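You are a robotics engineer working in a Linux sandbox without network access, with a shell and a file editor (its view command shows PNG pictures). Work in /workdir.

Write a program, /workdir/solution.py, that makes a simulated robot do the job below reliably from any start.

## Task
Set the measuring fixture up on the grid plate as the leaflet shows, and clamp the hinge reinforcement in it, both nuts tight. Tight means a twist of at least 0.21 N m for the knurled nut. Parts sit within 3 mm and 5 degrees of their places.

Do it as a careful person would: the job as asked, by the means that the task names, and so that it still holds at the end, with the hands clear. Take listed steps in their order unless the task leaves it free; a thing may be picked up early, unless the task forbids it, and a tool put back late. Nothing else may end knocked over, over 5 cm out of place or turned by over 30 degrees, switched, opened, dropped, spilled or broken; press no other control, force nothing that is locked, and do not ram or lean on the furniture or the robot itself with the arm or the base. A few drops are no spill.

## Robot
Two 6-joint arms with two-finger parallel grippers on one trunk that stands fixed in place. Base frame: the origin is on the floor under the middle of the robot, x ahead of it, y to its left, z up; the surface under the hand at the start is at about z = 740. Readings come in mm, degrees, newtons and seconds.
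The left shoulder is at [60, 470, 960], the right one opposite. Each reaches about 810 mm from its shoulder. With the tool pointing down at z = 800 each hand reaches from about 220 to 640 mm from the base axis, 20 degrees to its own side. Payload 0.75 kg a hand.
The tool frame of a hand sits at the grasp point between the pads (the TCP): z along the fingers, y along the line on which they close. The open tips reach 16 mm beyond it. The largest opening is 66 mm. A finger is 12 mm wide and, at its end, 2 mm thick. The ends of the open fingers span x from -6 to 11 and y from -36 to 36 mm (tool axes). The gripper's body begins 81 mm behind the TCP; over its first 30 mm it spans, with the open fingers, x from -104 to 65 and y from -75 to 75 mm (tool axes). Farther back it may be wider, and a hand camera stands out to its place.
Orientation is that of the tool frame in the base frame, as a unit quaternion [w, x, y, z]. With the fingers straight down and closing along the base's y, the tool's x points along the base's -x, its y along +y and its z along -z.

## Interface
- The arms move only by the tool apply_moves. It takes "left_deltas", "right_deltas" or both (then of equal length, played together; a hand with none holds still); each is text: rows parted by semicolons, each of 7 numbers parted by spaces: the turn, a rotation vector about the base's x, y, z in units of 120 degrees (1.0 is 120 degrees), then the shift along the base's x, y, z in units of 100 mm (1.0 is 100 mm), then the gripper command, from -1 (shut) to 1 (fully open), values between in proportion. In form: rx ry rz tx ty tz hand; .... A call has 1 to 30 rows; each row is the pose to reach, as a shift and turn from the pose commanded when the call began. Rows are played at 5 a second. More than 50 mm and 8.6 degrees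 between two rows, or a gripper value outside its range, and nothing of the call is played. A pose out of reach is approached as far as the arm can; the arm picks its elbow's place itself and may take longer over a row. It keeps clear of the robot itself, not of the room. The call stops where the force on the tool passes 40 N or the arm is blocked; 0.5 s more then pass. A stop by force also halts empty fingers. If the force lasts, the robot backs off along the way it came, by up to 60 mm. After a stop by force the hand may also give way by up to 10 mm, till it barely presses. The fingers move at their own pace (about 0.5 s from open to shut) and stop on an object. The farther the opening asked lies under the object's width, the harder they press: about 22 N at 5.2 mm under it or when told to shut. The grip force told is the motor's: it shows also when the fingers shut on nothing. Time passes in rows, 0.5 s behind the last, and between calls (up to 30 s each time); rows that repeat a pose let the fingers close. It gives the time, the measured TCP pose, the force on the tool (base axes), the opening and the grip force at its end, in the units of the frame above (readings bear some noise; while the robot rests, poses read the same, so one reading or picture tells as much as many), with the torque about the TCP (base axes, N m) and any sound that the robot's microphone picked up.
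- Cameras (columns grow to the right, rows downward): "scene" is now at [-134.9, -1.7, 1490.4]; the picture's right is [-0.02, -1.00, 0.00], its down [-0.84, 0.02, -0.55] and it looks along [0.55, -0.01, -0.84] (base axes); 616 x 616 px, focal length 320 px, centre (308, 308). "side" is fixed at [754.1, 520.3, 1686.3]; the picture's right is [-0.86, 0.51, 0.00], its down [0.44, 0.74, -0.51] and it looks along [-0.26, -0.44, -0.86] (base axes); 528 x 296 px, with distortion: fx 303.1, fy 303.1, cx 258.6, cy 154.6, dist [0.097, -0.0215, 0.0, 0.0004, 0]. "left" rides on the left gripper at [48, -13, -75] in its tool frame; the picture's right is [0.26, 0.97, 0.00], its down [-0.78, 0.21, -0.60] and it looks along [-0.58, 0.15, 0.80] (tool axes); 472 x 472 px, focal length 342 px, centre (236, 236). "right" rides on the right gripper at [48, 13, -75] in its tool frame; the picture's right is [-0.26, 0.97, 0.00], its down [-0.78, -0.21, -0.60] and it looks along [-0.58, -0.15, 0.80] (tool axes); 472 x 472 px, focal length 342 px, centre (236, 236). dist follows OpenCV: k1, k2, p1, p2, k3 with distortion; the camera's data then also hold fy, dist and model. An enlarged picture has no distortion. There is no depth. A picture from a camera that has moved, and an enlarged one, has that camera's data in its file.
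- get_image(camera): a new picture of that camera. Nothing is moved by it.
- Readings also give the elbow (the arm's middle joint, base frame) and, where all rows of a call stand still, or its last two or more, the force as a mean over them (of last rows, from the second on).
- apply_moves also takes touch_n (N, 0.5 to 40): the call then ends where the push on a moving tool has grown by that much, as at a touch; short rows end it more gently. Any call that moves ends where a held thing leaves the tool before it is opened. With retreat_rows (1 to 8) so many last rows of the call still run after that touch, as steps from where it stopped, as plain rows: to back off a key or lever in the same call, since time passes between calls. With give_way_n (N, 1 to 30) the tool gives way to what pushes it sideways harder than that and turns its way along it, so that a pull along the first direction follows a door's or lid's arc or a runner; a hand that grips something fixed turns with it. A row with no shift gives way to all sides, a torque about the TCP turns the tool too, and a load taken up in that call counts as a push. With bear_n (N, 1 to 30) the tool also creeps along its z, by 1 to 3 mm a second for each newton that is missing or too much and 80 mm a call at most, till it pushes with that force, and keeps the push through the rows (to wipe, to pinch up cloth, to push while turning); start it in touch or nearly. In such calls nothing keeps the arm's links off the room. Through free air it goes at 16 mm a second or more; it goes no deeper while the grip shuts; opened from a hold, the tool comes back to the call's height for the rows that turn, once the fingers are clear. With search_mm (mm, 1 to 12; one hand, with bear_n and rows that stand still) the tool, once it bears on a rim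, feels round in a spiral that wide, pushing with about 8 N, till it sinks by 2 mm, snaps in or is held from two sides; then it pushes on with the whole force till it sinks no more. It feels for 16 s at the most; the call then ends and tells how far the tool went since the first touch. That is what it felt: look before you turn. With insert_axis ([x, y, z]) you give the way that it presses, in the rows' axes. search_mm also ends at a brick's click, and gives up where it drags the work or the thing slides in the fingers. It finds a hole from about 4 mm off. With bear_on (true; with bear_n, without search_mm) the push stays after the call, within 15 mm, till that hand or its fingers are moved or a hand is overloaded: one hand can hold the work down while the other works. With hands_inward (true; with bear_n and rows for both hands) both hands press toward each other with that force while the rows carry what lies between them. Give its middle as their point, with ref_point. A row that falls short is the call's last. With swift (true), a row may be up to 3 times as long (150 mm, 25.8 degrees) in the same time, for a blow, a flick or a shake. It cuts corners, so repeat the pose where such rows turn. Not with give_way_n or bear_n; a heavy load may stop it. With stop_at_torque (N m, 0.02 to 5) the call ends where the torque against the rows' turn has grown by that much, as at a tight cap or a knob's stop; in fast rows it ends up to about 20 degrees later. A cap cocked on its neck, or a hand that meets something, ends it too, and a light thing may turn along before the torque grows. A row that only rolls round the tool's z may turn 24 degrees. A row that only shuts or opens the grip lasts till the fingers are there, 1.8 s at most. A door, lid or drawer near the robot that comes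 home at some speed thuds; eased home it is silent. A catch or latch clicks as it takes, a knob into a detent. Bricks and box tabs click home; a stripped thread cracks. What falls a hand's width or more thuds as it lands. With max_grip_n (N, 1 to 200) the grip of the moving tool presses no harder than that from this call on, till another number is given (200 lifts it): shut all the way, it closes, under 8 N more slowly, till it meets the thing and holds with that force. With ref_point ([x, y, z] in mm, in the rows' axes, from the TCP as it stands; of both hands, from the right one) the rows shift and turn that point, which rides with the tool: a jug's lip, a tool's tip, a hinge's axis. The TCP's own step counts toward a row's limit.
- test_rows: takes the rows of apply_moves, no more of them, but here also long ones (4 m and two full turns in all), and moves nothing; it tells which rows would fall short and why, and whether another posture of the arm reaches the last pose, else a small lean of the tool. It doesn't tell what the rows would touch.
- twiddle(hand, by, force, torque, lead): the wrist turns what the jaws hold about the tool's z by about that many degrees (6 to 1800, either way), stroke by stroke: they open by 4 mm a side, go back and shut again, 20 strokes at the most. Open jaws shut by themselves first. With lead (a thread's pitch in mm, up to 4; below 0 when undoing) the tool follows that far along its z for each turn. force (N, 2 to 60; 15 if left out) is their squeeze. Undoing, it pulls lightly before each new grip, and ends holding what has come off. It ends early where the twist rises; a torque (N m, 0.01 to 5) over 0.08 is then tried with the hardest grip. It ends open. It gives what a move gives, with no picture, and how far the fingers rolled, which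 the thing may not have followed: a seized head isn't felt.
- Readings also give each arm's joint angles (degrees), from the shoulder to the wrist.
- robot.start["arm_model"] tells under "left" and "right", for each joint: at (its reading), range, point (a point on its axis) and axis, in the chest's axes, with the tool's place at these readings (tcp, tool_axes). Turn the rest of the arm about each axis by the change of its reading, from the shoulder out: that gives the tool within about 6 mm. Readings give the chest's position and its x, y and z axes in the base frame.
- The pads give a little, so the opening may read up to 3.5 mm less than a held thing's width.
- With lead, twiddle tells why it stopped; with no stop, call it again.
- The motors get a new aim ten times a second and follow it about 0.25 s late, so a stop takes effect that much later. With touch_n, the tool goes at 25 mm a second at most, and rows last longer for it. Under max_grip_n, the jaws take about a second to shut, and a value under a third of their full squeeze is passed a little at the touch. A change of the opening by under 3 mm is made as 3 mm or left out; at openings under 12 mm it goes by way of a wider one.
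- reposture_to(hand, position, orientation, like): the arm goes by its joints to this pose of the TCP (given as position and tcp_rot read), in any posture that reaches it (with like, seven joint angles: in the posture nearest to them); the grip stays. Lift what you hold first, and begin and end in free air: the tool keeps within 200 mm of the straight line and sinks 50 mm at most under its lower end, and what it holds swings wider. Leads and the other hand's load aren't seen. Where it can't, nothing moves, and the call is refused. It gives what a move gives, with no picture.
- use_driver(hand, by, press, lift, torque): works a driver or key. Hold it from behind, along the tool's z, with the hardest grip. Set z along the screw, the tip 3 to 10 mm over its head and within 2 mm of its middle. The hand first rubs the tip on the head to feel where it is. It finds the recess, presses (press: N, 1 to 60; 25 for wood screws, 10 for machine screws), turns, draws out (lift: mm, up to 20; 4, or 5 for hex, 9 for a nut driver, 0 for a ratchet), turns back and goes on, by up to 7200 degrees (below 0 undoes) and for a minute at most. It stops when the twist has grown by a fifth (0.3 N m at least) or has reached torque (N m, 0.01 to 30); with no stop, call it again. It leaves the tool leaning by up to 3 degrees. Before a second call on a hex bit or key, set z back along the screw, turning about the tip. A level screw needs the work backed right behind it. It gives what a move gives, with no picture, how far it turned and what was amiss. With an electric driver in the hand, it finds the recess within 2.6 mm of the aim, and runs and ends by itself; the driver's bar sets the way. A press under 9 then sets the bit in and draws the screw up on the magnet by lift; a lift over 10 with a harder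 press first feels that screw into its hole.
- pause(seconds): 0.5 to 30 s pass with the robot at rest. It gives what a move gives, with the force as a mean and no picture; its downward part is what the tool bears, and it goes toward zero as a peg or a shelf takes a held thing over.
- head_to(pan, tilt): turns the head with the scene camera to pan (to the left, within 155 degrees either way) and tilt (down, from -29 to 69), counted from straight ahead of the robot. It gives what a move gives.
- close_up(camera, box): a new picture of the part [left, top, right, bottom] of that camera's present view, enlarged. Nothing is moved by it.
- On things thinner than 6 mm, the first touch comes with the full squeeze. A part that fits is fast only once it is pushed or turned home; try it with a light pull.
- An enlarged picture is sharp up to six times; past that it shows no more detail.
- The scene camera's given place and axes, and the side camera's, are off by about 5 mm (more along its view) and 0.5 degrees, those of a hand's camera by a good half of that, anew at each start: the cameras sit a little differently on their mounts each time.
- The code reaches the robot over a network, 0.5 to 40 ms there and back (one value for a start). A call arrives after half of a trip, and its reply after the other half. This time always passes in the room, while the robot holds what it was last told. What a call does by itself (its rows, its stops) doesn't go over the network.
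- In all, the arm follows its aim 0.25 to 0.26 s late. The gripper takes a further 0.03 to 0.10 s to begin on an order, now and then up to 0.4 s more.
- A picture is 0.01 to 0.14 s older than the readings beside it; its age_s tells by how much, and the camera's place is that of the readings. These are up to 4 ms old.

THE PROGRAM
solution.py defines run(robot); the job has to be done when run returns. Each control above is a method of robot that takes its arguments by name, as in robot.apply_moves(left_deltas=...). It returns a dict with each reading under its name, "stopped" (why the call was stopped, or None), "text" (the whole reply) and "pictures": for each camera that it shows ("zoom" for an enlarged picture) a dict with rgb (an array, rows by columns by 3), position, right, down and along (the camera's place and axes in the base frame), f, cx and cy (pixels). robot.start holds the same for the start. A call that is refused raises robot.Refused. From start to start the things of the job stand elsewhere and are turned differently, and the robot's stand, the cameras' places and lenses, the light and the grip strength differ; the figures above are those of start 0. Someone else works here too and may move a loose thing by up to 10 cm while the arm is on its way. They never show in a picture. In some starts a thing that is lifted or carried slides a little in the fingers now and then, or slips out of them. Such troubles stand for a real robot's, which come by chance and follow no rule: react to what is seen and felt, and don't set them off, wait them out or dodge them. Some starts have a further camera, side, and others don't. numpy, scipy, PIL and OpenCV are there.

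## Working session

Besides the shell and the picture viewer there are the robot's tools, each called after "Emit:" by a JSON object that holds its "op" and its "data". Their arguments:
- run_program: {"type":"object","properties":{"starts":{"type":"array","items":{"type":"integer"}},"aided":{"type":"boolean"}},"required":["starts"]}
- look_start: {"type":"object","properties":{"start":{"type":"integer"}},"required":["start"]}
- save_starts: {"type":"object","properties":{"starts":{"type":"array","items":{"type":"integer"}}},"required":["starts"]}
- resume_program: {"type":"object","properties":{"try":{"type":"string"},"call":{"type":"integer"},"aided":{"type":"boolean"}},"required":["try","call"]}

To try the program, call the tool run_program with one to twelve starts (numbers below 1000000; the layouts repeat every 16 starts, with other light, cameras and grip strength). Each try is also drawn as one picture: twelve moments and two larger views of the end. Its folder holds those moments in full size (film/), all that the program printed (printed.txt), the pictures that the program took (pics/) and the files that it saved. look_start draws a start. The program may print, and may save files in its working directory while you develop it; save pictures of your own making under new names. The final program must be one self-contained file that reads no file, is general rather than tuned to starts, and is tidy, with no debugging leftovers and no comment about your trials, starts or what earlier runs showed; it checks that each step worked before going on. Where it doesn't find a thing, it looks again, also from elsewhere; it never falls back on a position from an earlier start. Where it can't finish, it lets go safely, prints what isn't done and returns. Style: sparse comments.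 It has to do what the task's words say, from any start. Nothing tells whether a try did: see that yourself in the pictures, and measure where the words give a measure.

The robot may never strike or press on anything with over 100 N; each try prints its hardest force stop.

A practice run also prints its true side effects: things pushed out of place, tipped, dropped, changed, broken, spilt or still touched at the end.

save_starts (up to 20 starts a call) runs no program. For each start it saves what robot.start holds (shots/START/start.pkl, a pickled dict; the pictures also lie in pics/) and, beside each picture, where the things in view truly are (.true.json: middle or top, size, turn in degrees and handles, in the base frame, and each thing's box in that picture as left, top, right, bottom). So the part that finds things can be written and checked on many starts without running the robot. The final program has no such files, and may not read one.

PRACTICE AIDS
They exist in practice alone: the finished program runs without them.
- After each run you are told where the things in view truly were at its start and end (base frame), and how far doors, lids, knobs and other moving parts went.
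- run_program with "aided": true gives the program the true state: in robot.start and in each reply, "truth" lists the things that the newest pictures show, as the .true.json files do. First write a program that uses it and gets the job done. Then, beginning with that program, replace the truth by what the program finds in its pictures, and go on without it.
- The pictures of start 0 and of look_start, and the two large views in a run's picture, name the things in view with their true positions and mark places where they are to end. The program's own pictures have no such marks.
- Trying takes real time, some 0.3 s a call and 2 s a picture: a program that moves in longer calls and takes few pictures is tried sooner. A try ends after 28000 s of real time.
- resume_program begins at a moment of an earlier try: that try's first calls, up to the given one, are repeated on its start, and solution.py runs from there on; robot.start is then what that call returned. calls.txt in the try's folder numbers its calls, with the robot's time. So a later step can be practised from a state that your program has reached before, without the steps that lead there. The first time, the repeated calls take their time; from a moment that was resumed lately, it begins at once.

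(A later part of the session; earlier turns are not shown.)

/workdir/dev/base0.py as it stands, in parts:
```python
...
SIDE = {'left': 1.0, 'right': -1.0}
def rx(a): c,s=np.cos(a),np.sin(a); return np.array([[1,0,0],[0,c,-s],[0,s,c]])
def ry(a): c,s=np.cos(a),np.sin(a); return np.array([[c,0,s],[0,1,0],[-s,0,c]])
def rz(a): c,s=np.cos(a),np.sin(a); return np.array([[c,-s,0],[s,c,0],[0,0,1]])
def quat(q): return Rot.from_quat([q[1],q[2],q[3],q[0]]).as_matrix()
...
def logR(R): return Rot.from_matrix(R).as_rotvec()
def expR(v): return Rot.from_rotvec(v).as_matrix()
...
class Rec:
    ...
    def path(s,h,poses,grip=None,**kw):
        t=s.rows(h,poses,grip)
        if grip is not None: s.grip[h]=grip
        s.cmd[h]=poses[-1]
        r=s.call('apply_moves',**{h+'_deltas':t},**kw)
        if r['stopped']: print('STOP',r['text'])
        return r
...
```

View /workdir/tmp/a.png

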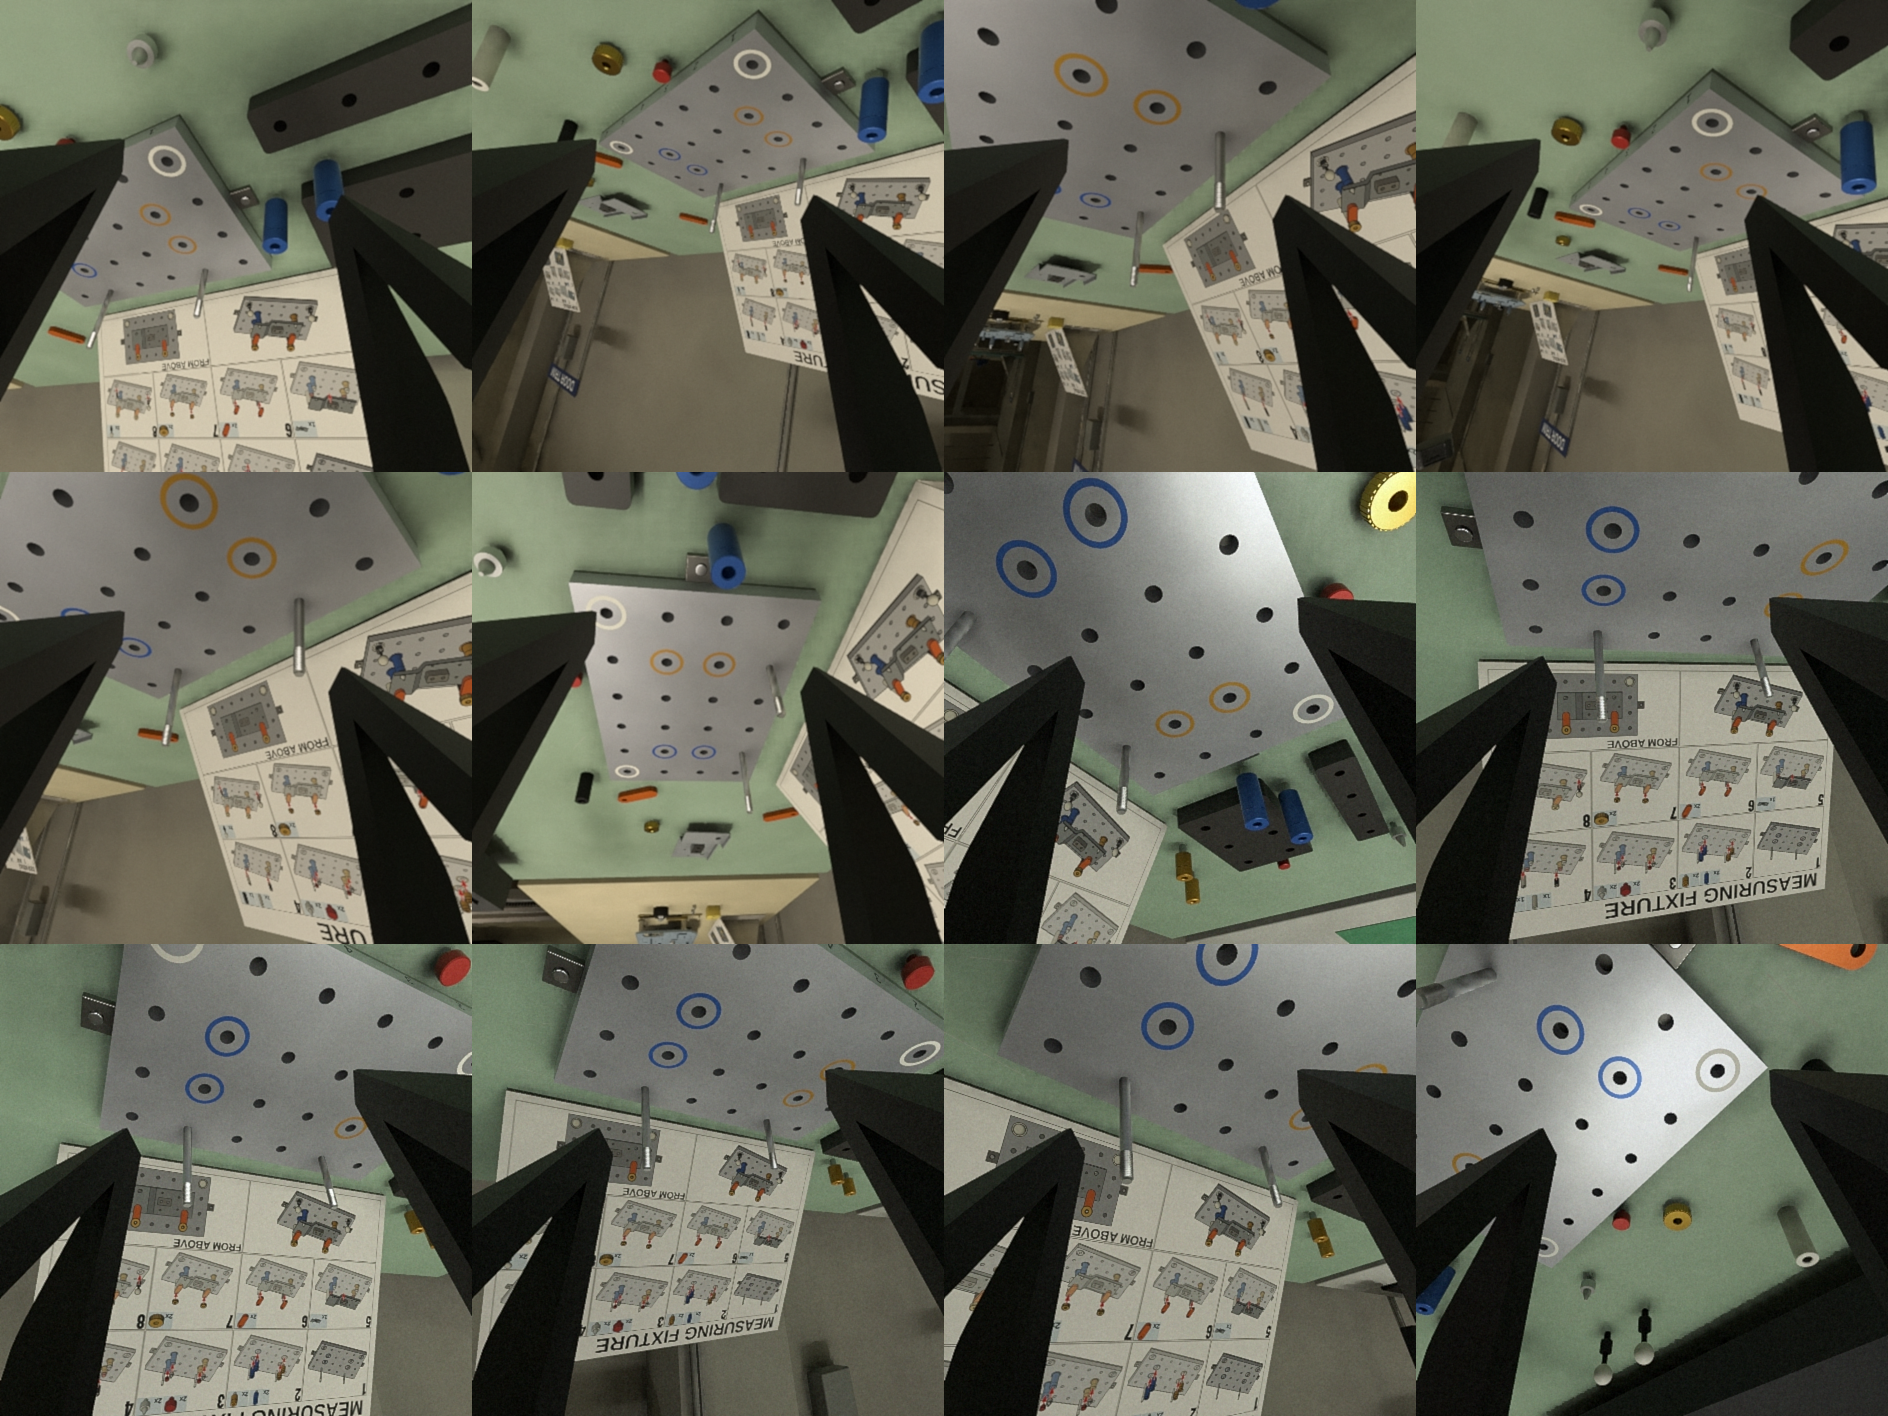

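View /workdir/runs/003_start0/film.png

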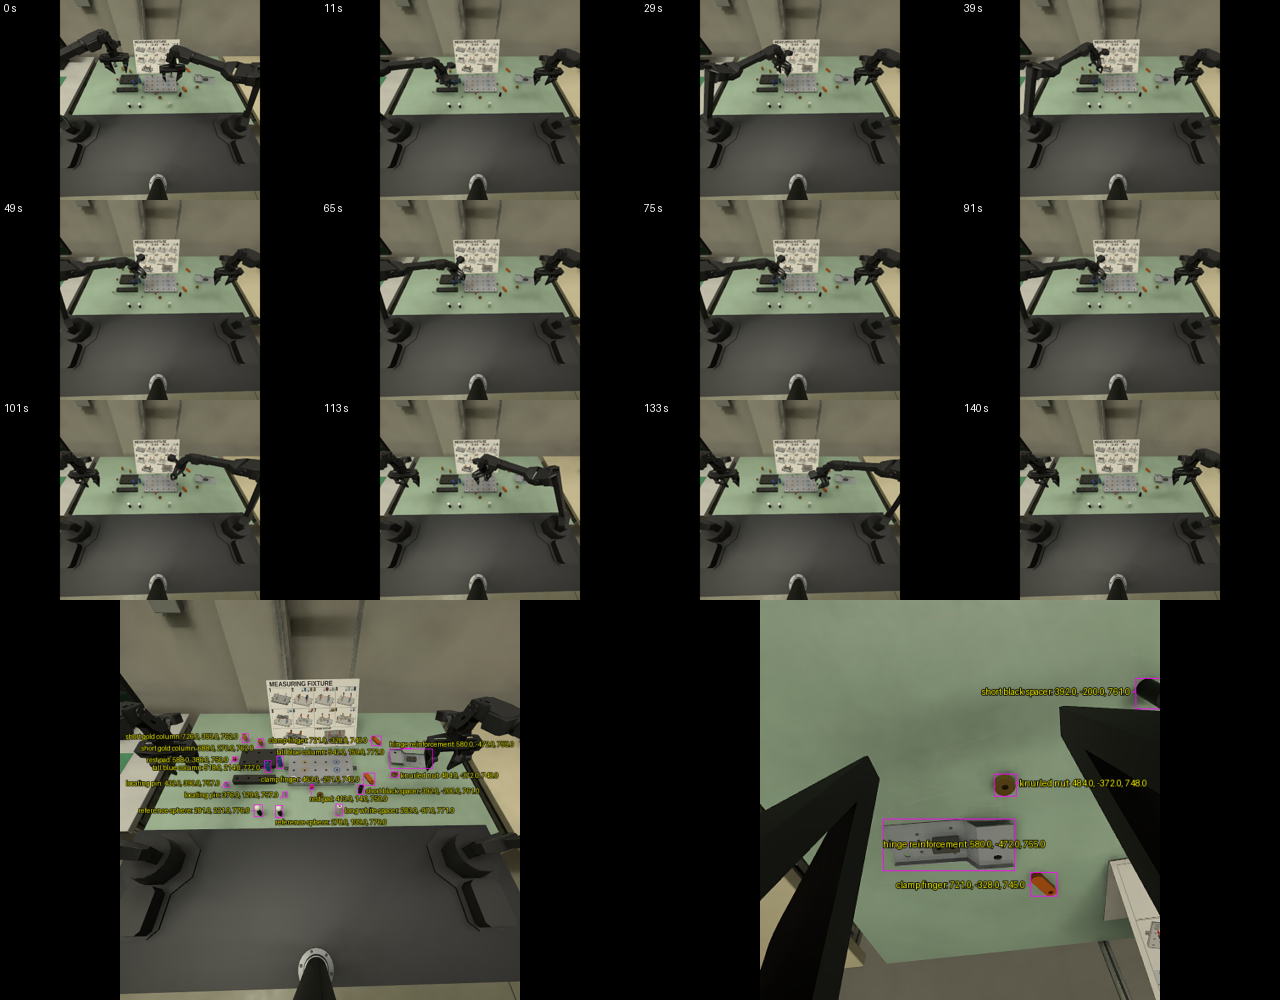

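```bash
cd /workdir; cat > dev/an1.py <<'EOF'
import sys; sys.path.insert(0,'dev')
from base0 import *
import cv2
from scipy.optimize import least_squares
def camR(p):
    R=np.column_stack([p['right'],p['down'],p['along']]); u,_,v=np.linalg.svd(R); return u@v
def proj(p,R,c,X):
    Y=(X-c)@R; return np.stack([p['cx']+p['f']*Y[...,0]/Y[...,2],p['cy']+p['f']*Y[...,1]/Y[...,2]],-1)-0.5
def back(p,R,c,uv,z):
    d=np.stack([(uv[...,0]+.5-p['cx'])/p['f'],(uv[...,1]+.5-p['cy'])/p['f'],np.ones(uv.shape[:-1])],-1)@R.T
    return c+d*((z-c[2])/d[...,2])[...,None]
def blobs(rgb):
    g=cv2.GaussianBlur(rgb.max(2).astype(np.float32),(0,0),0.7)
    bg=cv2.morphologyEx(g,cv2.MORPH_CLOSE,cv2.getStructuringElement(cv2.MORPH_ELLIPSE,(31,31)))
    m=(g<0.68*bg).astype(np.uint8)
    n,l,st,ce=cv2.connectedComponentsWithStats(m)
    out=[]
    for k in range(1,n):
        x,y,w,h,a=st[k]
        if 6<a<700 and a>0.55*w*h and x>0 and y>0 and x+w<g.shape[1] and y+h<g.shape[0]: out.append([*ce[k],a])
    return np.array(out)
GRID=np.array([[50*i-75,125-50*j,0.] for i in range(4) for j in range(6)])
def refine(p,R,c,X,r0=4.5):
    g=p['rgb'].astype(np.float32).mean(2)
    a=np.arange(24)*np.pi/12; rr=np.arange(2,7.01,0.125)
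    out=[]
    for x in X:
        x=x.copy(); ok=False
        for it in range(3):
            P=x+np.stack([np.cos(a),np.sin(a),0*a],-1)[:,None]*rr[None,:,None]
            uv=proj(p,R,c,P).astype(np.float32)
            if uv.min()<0 or uv.max()>g.shape[0]-1: ok=False;break
            s=cv2.remap(g,uv[...,0],uv[...,1],cv2.INTER_LINEAR)
            d=np.diff(s,axis=1); d=cv2.GaussianBlur(d,(0,0),2,sigmaY=0.01); d=np.maximum(d,0)**3+1e-9
            rad=(d*(rr[1:]+rr[:-1])/2).sum(1)/d.sum(1)
            A=np.column_stack([np.cos(a),np.sin(a),np.ones(24)])
            sol=np.linalg.lstsq(A,rad,rcond=None)[0]
            res=np.std(rad-A@sol); x[:2]+=sol[:2]
            ok=res<0.25 and s[:,:8].mean()<0.8*s[:,-6:].mean()
        out.append([*proj(p,R,c,x),sol[2] if ok else 0,ok])
    return np.array(out)
def pnp(p,R,c,X,uv):
    f=lambda v:(proj(p,expR(v[:3])@R,c+v[3:],X)-uv).ravel()
    s=least_squares(f,np.zeros(6),loss='soft_l1',f_scale=0.3,x_scale=[.01]*3+[1]*3); v=s.x
    return expR(v[:3])@R,c+v[3:],np.sqrt(np.mean(s.fun**2))
if __name__=='__main__':
  for run in sys.argv[1:]:
    L=pickle.load(open(run+'/log.pkl','rb'))
    z=[r['pictures']['zoom'] for n,k,r,t,c in L if n=='close_up'][0]
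    R,c=camR(z),z['position']; B=blobs(z['rgb']); P=back(z,R,c,B[:,:2],760)
    best=(0,)
    for q in P:
        for yaw in np.radians(np.arange(-12,12.1,1)):
            for g0 in GRID:
                X=(GRID-g0)@rz(yaw).T+q
                d=np.linalg.norm(X[:,None]-P[None],axis=2).min(1); s=np.exp(-(d/3)**2).sum()
                if s>best[0]: best=(s,X)
    X=best[1]; o=refine(z,R,c,X); ok=o[:,3]>0
    Q=back(z,R,c,o[ok,:2],760); G=GRID[ok]
    zc=(Q[:,0]+1j*Q[:,1]); gc=G[:,0]+1j*G[:,1]; k=np.polyfit(gc,zc,1)
    print(run,'score',best[0],'n',ok.sum(),'scale',abs(k[0]),'yaw',np.degrees(np.angle(k[0])),'centre',k[1],'rad',o[ok,2].mean())
    X=GRID@rz(np.angle(k[0])).T+[k[1].real,k[1].imag,760]
    data=[]; last=None
    for n,kw,r,t,cm in L:
        if n=='apply_moves': last=r
        if n=='get_image' and kw['camera']!='scene':
            h=kw['camera']; p=r['pictures'][h]; R0,c0=camR(p),p['position']; B=blobs(p['rgb'])[:,:2]
            best=(0,)
            uv0=proj(p,R0,c0,X)
            tcp=np.array(last[h+'_position'])
            rng=np.random.default_rng(0)
            for it in range(4000):
                w=rng.normal(size=3)*np.radians(3); dt=rng.normal(size=3)*5
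                R=expR(w)@R0; c=tcp+expR(w)@(c0-tcp)+dt
                Pb=back(p,R,c,B,760)
                d=np.linalg.norm(X[:,None]-Pb[None],axis=2).min(1); s=np.exp(-(d/7)**2).sum()
                if s>best[0]: best=(s,R,c)
            _,R,c=best
            for th in (10,6,3):
                Pb=back(p,R,c,B,760); D=np.linalg.norm(X[:,None]-Pb[None],axis=2); m=D.min(1)<th
                if m.sum()<5: break
                R,c,e=pnp(p,R,c,X[m],B[D.argmin(1)[m]])
            o=refine(p,R,c,X); ok=o[:,3]>0
            if ok.sum()<6: print(h,'fail'); continue
            R,c,e=pnp(p,R,c,X[ok],o[ok,:2])
            dR=R@R0.T; t2=c+dR@(tcp-c0); Rt=quat(last[h+'_tcp_rot'])
            print(h[0],ok.sum(),'%.2f r%.2f'%(e,o[ok,2].mean()),'dp',t2-tcp,'drot(tool)',np.degrees(Rt.T@logR(dR)),np.array(last[h+'_joint angles']))
            data.append(dict(h=h,R=R,c=c,R0=R0,c0=c0,last={k:v for k,v in last.items() if k.startswith(h)},cmd=cm[h],n=ok.sum(),uv=o[ok,:2],X=X[ok]))
    pickle.dump(data,open(run+'/pnp.pkl','wb'))
EOF
python3 dev/an1.py runs/003_start0 runs/003_start1 | awk 'NR<=30 || (NR>=46 && NR<=58)'
```

```text
runs/003_start0 score 19.36558565190569 n 22 scale 0.9988871306910578 yaw -0.4373083069614054 centre (532.82506693352-20.618797014788214j) rad 5.284319455447792
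l 13 0.04 r4.79 dp [ 0.85 10.22  2.82] drot(tool) [ 1.3  -2.04 -1.56] [ 37.2   9.2   0.  105.5   2.   53.9  -6.3]
l 21 0.03 r4.77 dp [ 1.59 10.43  3.08] drot(tool) [ 0.75 -2.31 -1.55] [ 42.7  12.7   0.  101.1   1.4  54.3 -21.4]
l 18 0.02 r5.03 dp [-0.94  9.1   3.34] drot(tool) [ 2.03 -1.66 -0.9 ] [47.8 34.9  0.  59.6 -0.5 76.7  7.5]
l 16 0.03 r4.81 dp [1.84 8.94 2.52] drot(tool) [ 1.19 -2.25 -1.32] [ 35.1  15.1   0.  101.2   0.2  61.2 -13.5]
l 20 0.04 r4.67 dp [ 4.97 15.53  3.46] drot(tool) [-1.02 -1.78 -1.82] [ 32.3  -6.    0.  126.5  37.3  32.9 -57.8]
l 15 0.03 r4.93 dp [ 4.61 13.34  4.47] drot(tool) [-0.93 -2.11 -1.7 ] [ 29.9  35.1   0.   77.5  23.7  46.8 -61.2]
l 7 0.02 r4.96 dp [ 6.05 16.1   3.47] drot(tool) [-1.16 -1.72 -1.86] [ 22.5  19.    0.  108.6  38.2  31.4 -63.2]
l 20 0.03 r4.98 dp [ 0.93 10.96  4.17] drot(tool) [ 1.24 -2.14 -1.49] [43.6 24.2  0.  78.9  8.9 56.  -8.3]
l 15 0.04 r4.75 dp [ 6.16 14.75  3.55] drot(tool) [-1.29 -1.66 -1.85] [ 32.2   4.1   0.  122.5  39.   35.2 -68.5]
l 13 0.03 r4.79 dp [ 1.47 10.62  3.17] drot(tool) [ 1.08 -2.07 -1.82] [ 38.    9.4   0.  114.2   3.1  41.1  -6.9]
l 20 0.03 r4.89 dp [ 5.89 15.76  3.34] drot(tool) [-1.22 -1.72 -1.87] [ 37.5  12.    0.  109.2  41.4  33.1 -64.5]
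l 18 0.04 r4.84 dp [ 3.33 10.7   4.05] drot(tool) [-0.24 -2.5  -1.53] [ 32.7  26.2   0.   86.6  10.9  54.7 -46.1]
l 18 0.06 r4.92 dp [-2.65  9.28  3.22] drot(tool) [ 2.31 -0.84 -1.39] [55.6 22.5  0.  84.8 -9.5 57.9 31.4]
l 15 0.02 r5.05 dp [ 2.13 11.93  4.66] drot(tool) [ 0.21 -2.24 -1.75] [ 37.9  33.    0.   78.1   9.4  43.9 -29. ]
l 17 0.07 r5.05 dp [-0.21  8.6   2.55] drot(tool) [ 2.01 -1.83 -0.68] [42.5 38.8  0.  53.8  0.3 83.6  4.3]
l 18 0.04 r4.78 dp [ 6.65 17.22  3.05] drot(tool) [-1.74 -0.9  -2.04] [ 31.7   5.8   0.  121.8  45.7  25.2 -87.7]
l 21 0.03 r4.77 dp [ 3.21 13.26  3.94] drot(tool) [ 0.06 -2.16 -1.96] [ 40.9   3.8   0.  117.2  16.9  30.8 -27.1]
l 17 0.03 r4.95 dp [ 3.46 11.6   4.73] drot(tool) [-0.62 -2.32 -1.57] [ 40.3  31.7   0.   75.3  13.9  53.4 -54.3]
l 22 0.04 r4.71 dp [4.78 9.8  3.28] drot(tool) [-1.22 -2.29 -0.99] [ 28.3  32.2   0.   66.4   7.1  74.  -73.6]
l 15 0.04 r4.99 dp [4.61 9.17 4.1 ] drot(tool) [-1.67 -1.7  -1.36] [ 39.6  32.    0.   76.    3.9  62.4 -88.3]
l 14 0.03 r4.95 dp [2.   9.47 3.53] drot(tool) [ 0.59 -2.56 -0.78] [ 34.   42.6   0.   50.4   3.2  80.2 -32.2]
l 19 0.04 r4.88 dp [0.46 9.3  3.17] drot(tool) [ 1.5  -2.04 -1.3 ] [48.8 23.7  0.  91.7  2.9 62.4 -5. ]
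r 15 0.03 r5.20 dp [4.74 8.65 0.57] drot(tool) [ 0.19  0.35 -1.9 ] [ 41.6  45.7   0.   52.6   4.9  75.8 -29.2]
r 11 0.04 r5.14 dp [3.93 7.29 0.54] drot(tool) [ 0.65  0.09 -2.15] [ 38.7   7.6   0.  105.2   0.4  52.8  17.3]
r 12 0.03 r5.24 dp [4.97 7.35 1.1 ] drot(tool) [ 0.73 -0.08 -2.16] [ 47.9  21.4   0.   97.9 -20.4  34.   37.9]
r 17 0.03 r5.16 dp [ 4.39  8.64 -0.18] drot(tool) [ 0.24  0.27 -2.15] [ 38.   21.4   0.   89.5  10.   48.6 -20.9]
r 18 0.03 r4.99 dp [3.33 9.58 0.1 ] drot(tool) [ 0.02  0.28 -2.23] [ 29.1   4.2   0.  113.3  14.4  45.6 -34.1]
r 17 0.03 r5.23 dp [4.71 7.3  0.45] drot(tool) [ 0.58  0.14 -1.93] [41.9 40.3  0.  59.2  2.7 74.4  2.6]
r 17 0.03 r5.19 dp [5.12 7.77 0.59] drot(tool) [ 0.68  0.03 -2.1 ] [ 47.6  13.2   0.  100.  -10.7  45.9  27.3]
runs/003_start1 score 20.063363649035615 n 22 scale 0.998442570335039 yaw 0.4857409536505279 centre (527.4683118340467+168.5126419785336j) rad 5.367249514406101
l 20 0.05 r5.34 dp [-4.96 -0.39  5.78] drot(tool) [ 2.89 -0.8  -4.37] [ 37.1   9.3   0.  105.7   1.8  53.3  -6.2]
l 14 0.03 r5.38 dp [-4.03 -0.23  6.18] drot(tool) [ 2.57 -1.58 -4.44] [ 42.9  13.1   0.  100.7   1.1  53.9 -20.9]
l 11 0.03 r5.39 dp [-5.    1.46  6.77] drot(tool) [ 3.72 -0.09 -3.06] [47.8 34.9  0.  59.8 -1.  76.4  7.6]
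l 19 0.03 r5.36 dp [-5.02 -1.81  5.22] drot(tool) [ 3.28 -1.22 -3.91] [ 35.2  15.2   0.  101.1  -0.1  61.  -13.4]
l 12 0.04 r5.34 dp [0.54 2.66 7.73] drot(tool) [ 0.14 -2.17 -4.93] [ 32.3  -6.1   0.  126.4  37.4  32.5 -57.9]
left fail
l 13 0.04 r5.36 dp [1.2  4.99 6.98] drot(tool) [ 0.06 -2.17 -4.86] [ 22.8  18.8   0.  108.4  37.7  31.5 -62.6]
left fail
l 9 0.03 r5.35 dp [2.48 0.86 8.45] drot(tool) [-0.09 -2.4  -4.81] [ 32.4   3.8   0.  122.7  39.2  34.7 -68.8]
l 16 0.04 r5.34 dp [-3.92  0.32  5.4 ] drot(tool) [ 2.26 -0.83 -4.94] [ 38.1   9.5   0.  114.6   3.   40.2  -6.8]
l 6 0.03 r5.37 dp [2.61 3.69 8.52] drot(tool) [-0.14 -2.26 -4.91] [ 37.7  12.    0.  109.7  41.6  32.5 -64.9]
l 13 0.03 r5.36 dp [-1.72  0.99  7.34] drot(tool) [ 1.56 -2.69 -4.28] [ 32.5  26.1   0.   87.   10.8  54.1 -46.4]
```

```bash
cd /workdir; cat > dev/kin0.py <<'EOF'
from base0 import *
from scipy.optimize import least_squares
def fk(h,q,frames=False):
    s=SIDE[h]; q=np.radians(q)
    R1=rz(-s*q[0]); p1=np.array([60,470*s,960.])
    R2=R1@ry(q[1]); p3=p1+R2@[59.55,0,300]
    R3=R2@ry(q[2]-np.pi/2); R4=R3@rx(-s*q[3]); p5=p3+R3@[300,0,0]
    R5=R4@ry(q[4]); R6=R5@rx(-s*q[5]); p=p5+R5@[199.744,0,0]
    R=R6@np.array([[0,0,1],[0,1,0],[-1,0,0.]])
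    if frames: return p,R,[p1,p1,p3,p3,p5,p5],[-s*R1[:,2],R1[:,1],R2[:,1],-s*R3[:,0],R4[:,1],-s*R5[:,0]]
    return p,R
def joints(h,r):
    q0=np.delete(np.array(r[h+'_joint angles']),2)
    p=np.array(r[h+'_position']);R=quat(r[h+'_tcp_rot']);e=np.array(r[h+'_elbow'])
    def f(q):
        a,A,P,_=fk(h,q,True)
        return np.r_[(q-q0)/.03,(a-p)/.1,np.degrees(logR(A@R.T))/.04,(P[2]-e)/.1]
    s=least_squares(f,q0); return s.x,s.fun
def grav(h,q):
    p,R,P,A=fk(h,q,True)
    ms=[(0.79,P[1]+(P[2]-P[1])*.73,1),(0.32,P[2]+(P[4]-P[2])*.35,2),(0.41,P[2]+(P[4]-P[2])*.84,3),(0.115,P[4]+R[:,2]*47,4),(0.42,P[4]+R[:,2]*95-R[:,0]*34,5),(0.17,P[4]+R[:,2]*150,5)]
    return np.array([sum(np.cross(c-P[j],[0,0,-9.81*m])@A[j] for m,c,k in ms if k>=j)/1000 for j in range(6)])
EOF
cat > dev/an2.py <<'EOF'
import sys; sys.path.insert(0,'dev')
from kin0 import *
for run in sys.argv[1:]:
  D=pickle.load(open(run+'/pnp.pkl','rb'))
  for h in SIDE:
    d=[x for x in D if x['h']==h and x['n']>=9]
    for x in d:
        x['q'],res=joints(h,x['last']); x['g']=grav(h,x['q'])
        x['qc']=least_squares(lambda q:np.r_[fk(h,q)[0]-x['cmd'][0],200*logR(fk(h,q)[1]@x['cmd'][1].T)],x['q']).x
    if run==sys.argv[1]:
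      for x in d[:8]: print(x['q'],x['q']/(360/4096),'lag',x['qc']-x['q'],'g',x['g'],x['last'][h+'_elbow']-fk(h,x['q'],True)[2][2],np.array(x['last'][h+'_position'])-fk(h,x['q'])[0])
    p,R=fk(h,d[0]['q']); mc=np.mean([quat(x['last'][h+'_tcp_rot']).T@(x['c0']-x['last'][h+'_position']) for x in d],0); mR=Rot.from_matrix([quat(x['last'][h+'_tcp_rot']).T@x['R0'] for x in d]).mean().as_matrix()
    print(h,len(d),mc,np.round(mR,4).tolist())
    for model in (0,1,2):
        def f(v):
            out=[]
            for x in d:
                q=x['q']+v[:6]
                if model>=1: q=q+v[18:24]*x['g']
                if model>=2: q=q+v[24:30]*np.tanh(x['g']/.05)
                p,R=fk(h,q); c=p+R@(mc+v[6:9]); Rc=R@expR(np.radians(v[9:12]))@mR
                W=expR(np.radians(v[15:18])); c=W@(c-[530,0,760])+[530,0,760]+v[12:15]; Rc=W@Rc
                out.append(np.r_[(c-x['c'])/.3,np.degrees(logR(Rc@x['R'].T))/.05])
            return np.r_[np.ravel(out),v[:6]/3,v[6:9]/3,v[9:12]/.3,v[12:15]/8,v[15:17]/.02,v[17]/.6,v[18:24]/2,v[24:30]/1]
        s=least_squares(f,np.zeros(30)); r=s.fun[:6*len(d)].reshape(-1,6)*([.3]*3+[.05]*3); v=s.x
        print(' model',model,'rms',r.std(0),'\n    off',v[:6],'cam',v[6:12],'w',v[12:18],'\n    flex',v[18:24],'bl',v[24:])
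EOF
python3 dev/an2.py runs/003_start0 runs/003_start1
```

```text
[ 37.17   9.14 105.52   1.97  53.87  -6.3 ] [ 422.92  103.97 1200.55   22.42  612.92  -71.64] lag [ 0.49  0.95 -0.73 -0.64 -0.68  0.47] g [ 0.    5.48  3.38 -0.03  0.27  0.  ] [0.19 0.41 0.46] [-0.02 -0.1  -0.13]
[ 42.74  12.67 101.12   1.47  54.27 -21.38] [ 486.24  144.18 1150.48   16.72  617.52 -243.23] lag [ 0.59  0.87 -0.95 -1.22 -0.39  0.84] g [ 0.    5.84  3.4  -0.06  0.27 -0.01] [-0.11  0.09  0.27] [ 0.03 -0.12 -0.14]
[47.81 34.89 59.57 -0.5  76.65  7.51] [543.96 396.96 677.77  -5.73 872.07  85.44] lag [ 0.13  0.88 -1.48 -0.76  0.5   0.51] g [0.   8.   3.65 0.02 0.24 0.  ] [-0.15  0.23 -0.12] [ 0.07 -0.13 -0.06]
[ 35.1   15.11 101.17   0.21  61.21 -13.51] [ 399.32  171.94 1151.1     2.38  696.43 -153.67] lag [ 0.18 -1.32  0.45 -0.89 -0.8   0.49] g [ 0.    5.91  3.23 -0.03  0.17 -0.  ] [ 0.07 -0.08 -0.1 ] [0.01 0.02 0.09]
[ 32.24  -5.96 126.5   37.34  32.91 -57.76] [ 366.83  -67.78 1439.29  424.87  374.42 -657.19] lag [ 0.44 -1.17  0.58 -0.3  -1.79  0.38] g [ 0.    3.94  3.39 -0.25  0.27  0.  ] [ 0.14 -0.01  0.44] [0.05 0.06 0.02]
[ 29.9   35.09  77.47  23.71  46.82 -61.22] [ 340.15  399.29  881.41  269.77  532.7  -696.54] lag [ 0.43  0.31 -0.82 -1.42 -1.03  1.41] g [ 0.    7.86  3.5  -0.27  0.27 -0.01] [ 0.14  0.25 -0.13] [-0.02 -0.08  0.07]
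[43.61 24.17 78.89  8.91 55.98 -8.29] [496.13 274.99 897.59 101.38 636.88 -94.37] lag [ 0.6   0.69 -1.18 -1.26  0.06  1.35] g [ 0.    7.21  3.71 -0.09  0.37  0.01] [-0.38  0.28 -0.32] [ 0.11 -0.09 -0.06]
[ 32.22   4.05 122.52  39.01  35.21 -68.48] [ 366.64   46.13 1394.05  443.83  400.59 -779.16] lag [ 0.45 -1.26  0.68 -0.05 -1.86  0.17] g [ 0.    4.7   3.11 -0.26  0.16  0.  ] [-0.2   0.09 -0.04] [-0.   -0.08 -0.04]
left 21 [ 48.66 -12.24 -74.86] [[0.2555, -0.7761, -0.5765], [0.9668, 0.2056, 0.1517], [0.0008, -0.5962, 0.8029]]
 model 0 rms [0.12 0.14 0.2  0.03 0.02 0.03] 
    off [-0.52 -0.14  0.12  1.81 -1.74  0.31] cam [ 2.28  0.35 -1.67  0.06 -0.13 -0.01] w [-2.39 11.26 -0.07 -0.01  0.01 -0.38] 
    flex [0. 0. 0. 0. 0. 0.] bl [0. 0. 0. 0. 0. 0.]
 model 1 rms [0.11 0.13 0.2  0.02 0.02 0.03] 
    off [-0.52 -0.1  -0.13  1.81 -1.77  0.31] cam [ 2.26  0.32 -1.55  0.06 -0.16 -0.01] w [-2.33 11.24  0.19 -0.02  0.01 -0.39] 
    flex [-0.   -0.01  0.09  0.08  0.03 -0.66] bl [0. 0. 0. 0. 0. 0.]
 model 2 rms [0.11 0.13 0.2  0.02 0.02 0.03] 
    off [-0.52 -0.08 -0.12  1.81 -1.81  0.31] cam [ 2.25  0.32 -1.55  0.06 -0.16 -0.01] w [-2.33 11.23  0.21 -0.02  0.01 -0.39] 
    flex [-0.   -0.01  0.09  0.06  0.04  0.15] bl [ 0.   -0.01 -0.01  0.01  0.04 -0.06]
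[ 41.61  45.72  52.62   4.93  75.78 -29.2 ] [ 473.46  520.25  598.69   56.13  862.23 -332.21] lag [ 0.58  0.43 -0.41 -1.17 -0.99  0.47] g [ 0.    8.64  3.58 -0.12  0.19  0.  ] [ 0.52 -0.15  0.21] [-0.2   0.13 -0.07]
[ 38.67   7.58 105.22   0.4   52.83  17.35] [ 439.98   86.19 1197.12    4.53  601.09  197.37] lag [ 0.42 -1.17  0.58 -1.18 -0.67  1.53] g [0.   5.4  3.45 0.04 0.3  0.01] [-0.07  0.3   0.37] [-0.04 -0.07  0.07]
[ 47.9   21.33  97.93 -20.4   33.96  37.9 ] [ 544.96  242.72 1114.22 -232.12  386.42  431.19] lag [ 0.76  1.02 -1.24 -1.93  0.26  2.13] g [0.   6.67 3.42 0.16 0.38 0.  ] [-0.16 -0.23  0.32] [ 0.08  0.07 -0.21]
[ 38.07  21.4   89.52  10.02  48.6  -20.85] [ 433.17  243.46 1018.49  114.03  552.93 -237.25] lag [ 0.24 -0.91 -0.26 -1.31 -0.57  0.84] g [ 0.    6.82  3.56 -0.12  0.36  0.  ] [-0.02  0.32  0.41] [-0.03  0.07 -0.03]
[ 29.1    4.17 113.33  14.43  45.61 -34.08] [ 331.06   47.4  1289.47  164.16  518.98 -387.72] lag [ 0.68 -1.22  0.82 -1.86 -1.48  1.77] g [ 0.    4.96  3.36 -0.16  0.3   0.  ] [ 0.16 -0.48  0.12] [-0.09  0.11 -0.03]
[41.88 40.33 59.2   2.66 74.36  2.63] [476.51 458.86 673.54  30.25 846.02  29.94] lag [ 0.51  1.39 -2.28 -1.19  0.93  1.07] g [ 0.    8.31  3.58 -0.02  0.21  0.01] [-0.35  0.08 -0.06] [ 0.16 -0.01 -0.1 ]
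[ 47.63  13.19 100.01 -10.71  45.88  27.29] [ 541.89  150.02 1137.84 -121.84  522.05  310.47] lag [ 0.54 -1.    0.45 -1.92 -0.47  2.1 ] g [0.   6.01 3.51 0.13 0.36 0.  ] [-0.2  -0.39 -0.51] [ 0.03  0.11 -0.09]
[50.71 21.87 81.48 -3.79 68.47 30.31] [576.97 248.82 927.08 -43.1  779.06 344.87] lag [ 0.33  1.22 -1.09 -0.44  0.36  0.6 ] g [0.   6.84 3.55 0.11 0.22 0.  ] [ 0.24 -0.16 -0.13] [-0.05  0.14 -0.04]
right 22 [ 47.65  13.05 -74.22] [[-0.2564, -0.7761, -0.5762], [0.9666, -0.2064, -0.1521], [-0.0009, -0.5959, 0.803]]
 model 0 rms [0.13 0.12 0.19 0.04 0.03 0.04] 
    off [ 0.09 -0.08 -0.07 -0.51  0.79 -1.97] cam [-0.4  -2.11 -0.04  0.08 -0.48 -0.  ] w [ 4.36 10.73 -0.66  0.01  0.02 -0.29] 
    flex [0. 0. 0. 0. 0. 0.] bl [0. 0. 0. 0. 0. 0.]
 model 1 rms [0.13 0.12 0.19 0.04 0.03 0.04] 
    off [ 0.09 -0.   -0.02 -0.51  0.75 -1.96] cam [-0.45 -2.12  0.18  0.08 -0.52 -0.  ] w [ 4.31 10.67 -0.12  0.01  0.02 -0.29] 
    flex [ 0.   -0.01 -0.01  0.17  0.09 -0.46] bl [0. 0. 0. 0. 0. 0.]
 model 2 rms [0.13 0.13 0.19 0.04 0.03 0.04] 
    off [ 0.09 -0.01 -0.03 -0.51  0.76 -1.96] cam [-0.44 -2.12  0.2   0.08 -0.51 -0.  ] w [ 4.35 10.68 -0.11  0.01  0.02 -0.29] 
    flex [-0.   -0.01 -0.   -0.23  0.12 -0.07] bl [-0.   -0.   -0.    0.05 -0.02 -0.02]
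left 15 [ 48.13 -12.26 -74.66] [[0.2559, -0.7758, -0.5768], [0.9667, 0.2057, 0.1523], [0.0005, -0.5966, 0.8026]]
 model 0 rms [0.3  0.26 0.52 0.06 0.04 0.07] 
    off [-1.31 -0.42 -0.24  3.83  0.06  0.67] cam [ 1.04  0.17 -2.86  0.14  0.1  -0.01] w [-3.65  0.4  -1.85 -0.05  0.05  0.2 ] 
    flex [0. 0. 0. 0. 0. 0.] bl [0. 0. 0. 0. 0. 0.]
 model 1 rms [0.26 0.29 0.47 0.06 0.04 0.07] 
    off [-1.31 -0.57  0.52  3.84  0.08  0.66] cam [ 1.12  0.18 -2.69  0.14  0.13 -0.01] w [-3.66  0.49 -2.09 -0.04  0.04  0.2 ] 
    flex [ 0.    0.02 -0.24 -0.07  0.13 -2.09] bl [0. 0. 0. 0. 0. 0.]
 model 2 rms [0.25 0.3  0.47 0.06 0.04 0.07] 
    off [-1.32 -0.5   0.45  3.85 -0.19  0.65] cam [ 1.1   0.19 -2.68  0.14  0.11 -0.01] w [-3.68  0.44 -1.97 -0.04  0.04  0.2 ] 
    flex [ 0.    0.02 -0.23 -0.25  0.15 -0.  ] bl [ 0.   -0.06  0.05  0.05  0.26 -0.17]
right 5 [ 47.41  12.62 -74.59] [[-0.2575, -0.7758, -0.576], [0.9663, -0.2064, -0.154], [0.0006, -0.5962, 0.8028]]
 model 0 rms [0.07 0.13 0.3  0.01 0.02 0.03] 
    off [ 0.18  0.06  0.32 -0.56  1.4   1.28] cam [-0.65 -0.61  0.35 -0.13  0.03  0.02] w [ 4.44 -1.31  0.85 -0.   -0.    0.27] 
    flex [0. 0. 0. 0. 0. 0.] bl [0. 0. 0. 0. 0. 0.]
 model 1 rms [0.08 0.09 0.25 0.01 0.02 0.03] 
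    off [ 0.23  0.97  0.11 -0.56  1.22  1.34] cam [-1.05 -0.75 -0.38 -0.14 -0.03  0.02] w [ 3.85 -2.33  2.8  -0.   -0.    0.29] 
    flex [-0.   -0.07  0.03  0.29 -0.14 -0.24] bl [0. 0. 0. 0. 0. 0.]
 model 2 rms [0.09 0.09 0.25 0.01 0.02 0.03] 
    off [ 0.22  0.9   0.12 -0.56  1.07  1.35] cam [-1.07 -0.8  -0.39 -0.14 -0.04  0.02] w [ 3.8  -2.31  3.07 -0.   -0.    0.29] 
    flex [ 0.   -0.07  0.04  0.31 -0.14 -0.04] bl [-0.    0.1   0.01  0.    0.12 -0.19]
```

```bash
cd /workdir; cat > dev/an3.py <<'EOF'
import sys; sys.path.insert(0,'dev')
from kin0 import *
for run in sys.argv[1:]:
    D=pickle.load(open(run+'/pnp.pkl','rb'))
    d=[x for x in D if x['n']>=9]
    for x in d:
        x['q'],res=joints(x['h'],x['last']); x['g']=grav(x['h'],x['q'])
    M={h:(np.mean([quat(x['last'][h+'_tcp_rot']).T@(x['c0']-x['last'][h+'_position']) for x in d if x['h']==h],0),Rot.from_matrix([quat(x['last'][h+'_tcp_rot']).T@x['R0'] for x in d if x['h']==h]).mean().as_matrix()) for h in SIDE}
    def f(V):
        out=[]; w=V[24:30]
        for x in d:
            h=x['h']; v=V[:12] if h=='left' else V[12:24]; mc,mR=M[h]
            p,R=fk(h,x['q']+v[:6]); c=p+R@(mc+v[6:9]); Rc=R@expR(np.radians(v[9:12]))@mR
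            W=rz(np.radians(w[5])); c=W@(c-[530,0,760])+[530,0,760]+w[:3]; Rc=W@Rc
            out.append(np.r_[(c-x['c'])/.2,np.degrees(logR(Rc@x['R'].T))/.04])
        pr=np.array([3]*6+[3]*3+[.3]*3)
        return np.r_[np.ravel(out),V[:12]/pr,V[12:24]/pr,w/[8,8,8,1,1,.6]]
    s=least_squares(f,np.zeros(30)); r=s.fun[:6*len(d)].reshape(-1,6)*([.2]*3+[.04]*3); v=s.x
    print(run,'rms',r.std(0),'\n',v[:12],'\n',v[12:24],'\n',v[24:])
    if run!=sys.argv[1]:
        for x,rr in zip(d,r): print(x['h'],x['n'],rr,x['q'],quat(x['last'][x['h']+'_tcp_rot']).T@(x['c0']-x['last'][x['h']+'_position']))
EOF
python3 dev/an3.py runs/003_start0 runs/003_start1
```

```text
runs/003_start0 rms [0.16 0.14 0.21 0.03 0.03 0.04] 
 [-0.13 -0.16  0.14  1.82 -1.72  0.25  2.35  0.54 -1.96  0.08 -0.15 -0.01] 
 [-0.35 -0.1  -0.03 -0.5   0.79 -2.04 -0.29 -2.24  0.15  0.05 -0.49 -0.  ] 
 [ 1.1  14.36 -0.4   0.    0.    0.07]
runs/003_start1 rms [0.26 0.24 0.53 0.06 0.04 0.07] 
 [-0.89 -0.41 -0.23  3.87  0.07  0.63  1.08  0.21 -2.91  0.18  0.07 -0.01] 
 [-0.43 -0.25  0.35 -0.57  1.68  1.06 -0.5  -0.79  0.28 -0.17  0.04  0.02] 
 [ 0.14  4.1  -1.88 -0.    0.    0.65]
left 20 [-0.09  0.26  0.1  -0.05  0.04  0.18] [ 37.09   9.36 105.67   1.8   53.3   -6.18] [ 47.44 -12.38 -73.92]
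left 14 [-0.14  0.13 -0.35  0.04 -0.   -0.02] [ 42.89  13.08 100.7    1.11  53.88 -20.88] [ 48.11 -12.24 -74.49]
left 11 [ 0.1  -0.23 -0.52 -0.    0.02 -0.09] [47.79 34.9  59.8  -0.97 76.36  7.6 ] [ 47.37 -12.57 -74.58]
left 19 [-0.37 -0.12 -0.17  0.   -0.03  0.08] [ 35.26  15.2  101.07  -0.09  60.99 -13.35] [ 47.88 -11.92 -74.79]
left 12 [ 0.04 -0.23 -0.03 -0.02 -0.06 -0.05] [ 32.34  -6.09 126.43  37.42  32.51 -57.87] [ 48.38 -12.13 -74.68]
left 13 [ 0.63  0.4   0.95 -0.12 -0.04  0.11] [ 22.74  18.77 108.38  37.72  31.48 -62.59] [ 48.06 -12.59 -74.8 ]
left 9 [-0.08  0.39 -0.28 -0.01 -0.03  0.02] [ 32.43   3.75 122.64  39.25  34.68 -68.8 ] [ 48.97 -12.17 -74.91]
left 16 [ 0.55  0.05 -0.23 -0.04 -0.01  0.13] [ 38.14   9.52 114.59   2.97  40.21  -6.82] [ 48.14 -12.19 -74.59]
left 13 [-0.02  0.22  0.48  0.06  0.02 -0.01] [ 32.47  26.14  86.97  10.82  54.1  -46.43] [ 48.09 -12.17 -74.45]
left 11 [-0.43 -0.53 -1.34  0.13 -0.06 -0.04] [55.77 22.38 84.56 -9.99 57.87 31.71] [ 47.74 -12.57 -74.95]
left 13 [-0.3  -0.36 -0.2  -0.   -0.04 -0.03] [42.41 39.15 53.47 -0.07 83.38  4.42] [ 48.11 -12.31 -74.65]
left 10 [ 0.24  0.11  0.28  0.12 -0.05 -0.05] [ 31.54   5.95 122.02  47.01  24.71 -89.4 ] [ 48.77 -12.24 -74.63]
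left 13 [ 0.23  0.16 -0.34  0.04  0.   -0.03] [ 40.73   3.69 116.77  16.34  30.97 -26.58] [ 48.02 -12.07 -74.82]
left 12 [-0.26 -0.07  0.99  0.1   0.11 -0.04] [ 28.35  31.86  66.29   7.11  73.81 -73.6 ] [ 48.69 -12.25 -74.91]
left 9 [-0.12 -0.23  0.68 -0.05  0.07 -0.05] [ 34.17  42.76  50.27   3.01  79.79 -31.7 ] [ 48.11 -12.1  -74.69]
right 15 [ 0.07  0.1  -0.37 -0.01  0.    0.02] [ 41.36  46.06  52.06   5.1   75.87 -29.42] [ 47.6   12.01 -74.6 ]
right 9 [-0.06 -0.12 -0.03 -0.01 -0.02 -0.04] [53.06 37.81 58.22 -2.25 78.58 26.51] [ 47.23  13.24 -74.73]
right 22 [-0.1   0.08  0.01  0.02  0.02  0.07] [ 48.21  32.57  71.7    3.59  70.78 -18.99] [ 47.9   12.2  -74.66]
right 13 [-0.02 -0.18 -0.14 -0.03 -0.04 -0.03] [52.14 30.52 66.89 -1.01 66.08 12.49] [ 47.21  12.81 -74.31]
right 9 [ 0.1   0.16  0.5   0.04  0.03 -0.03] [54.01 40.32 50.4   2.02 85.65 34.1 ] [ 47.13  12.83 -74.65]
```

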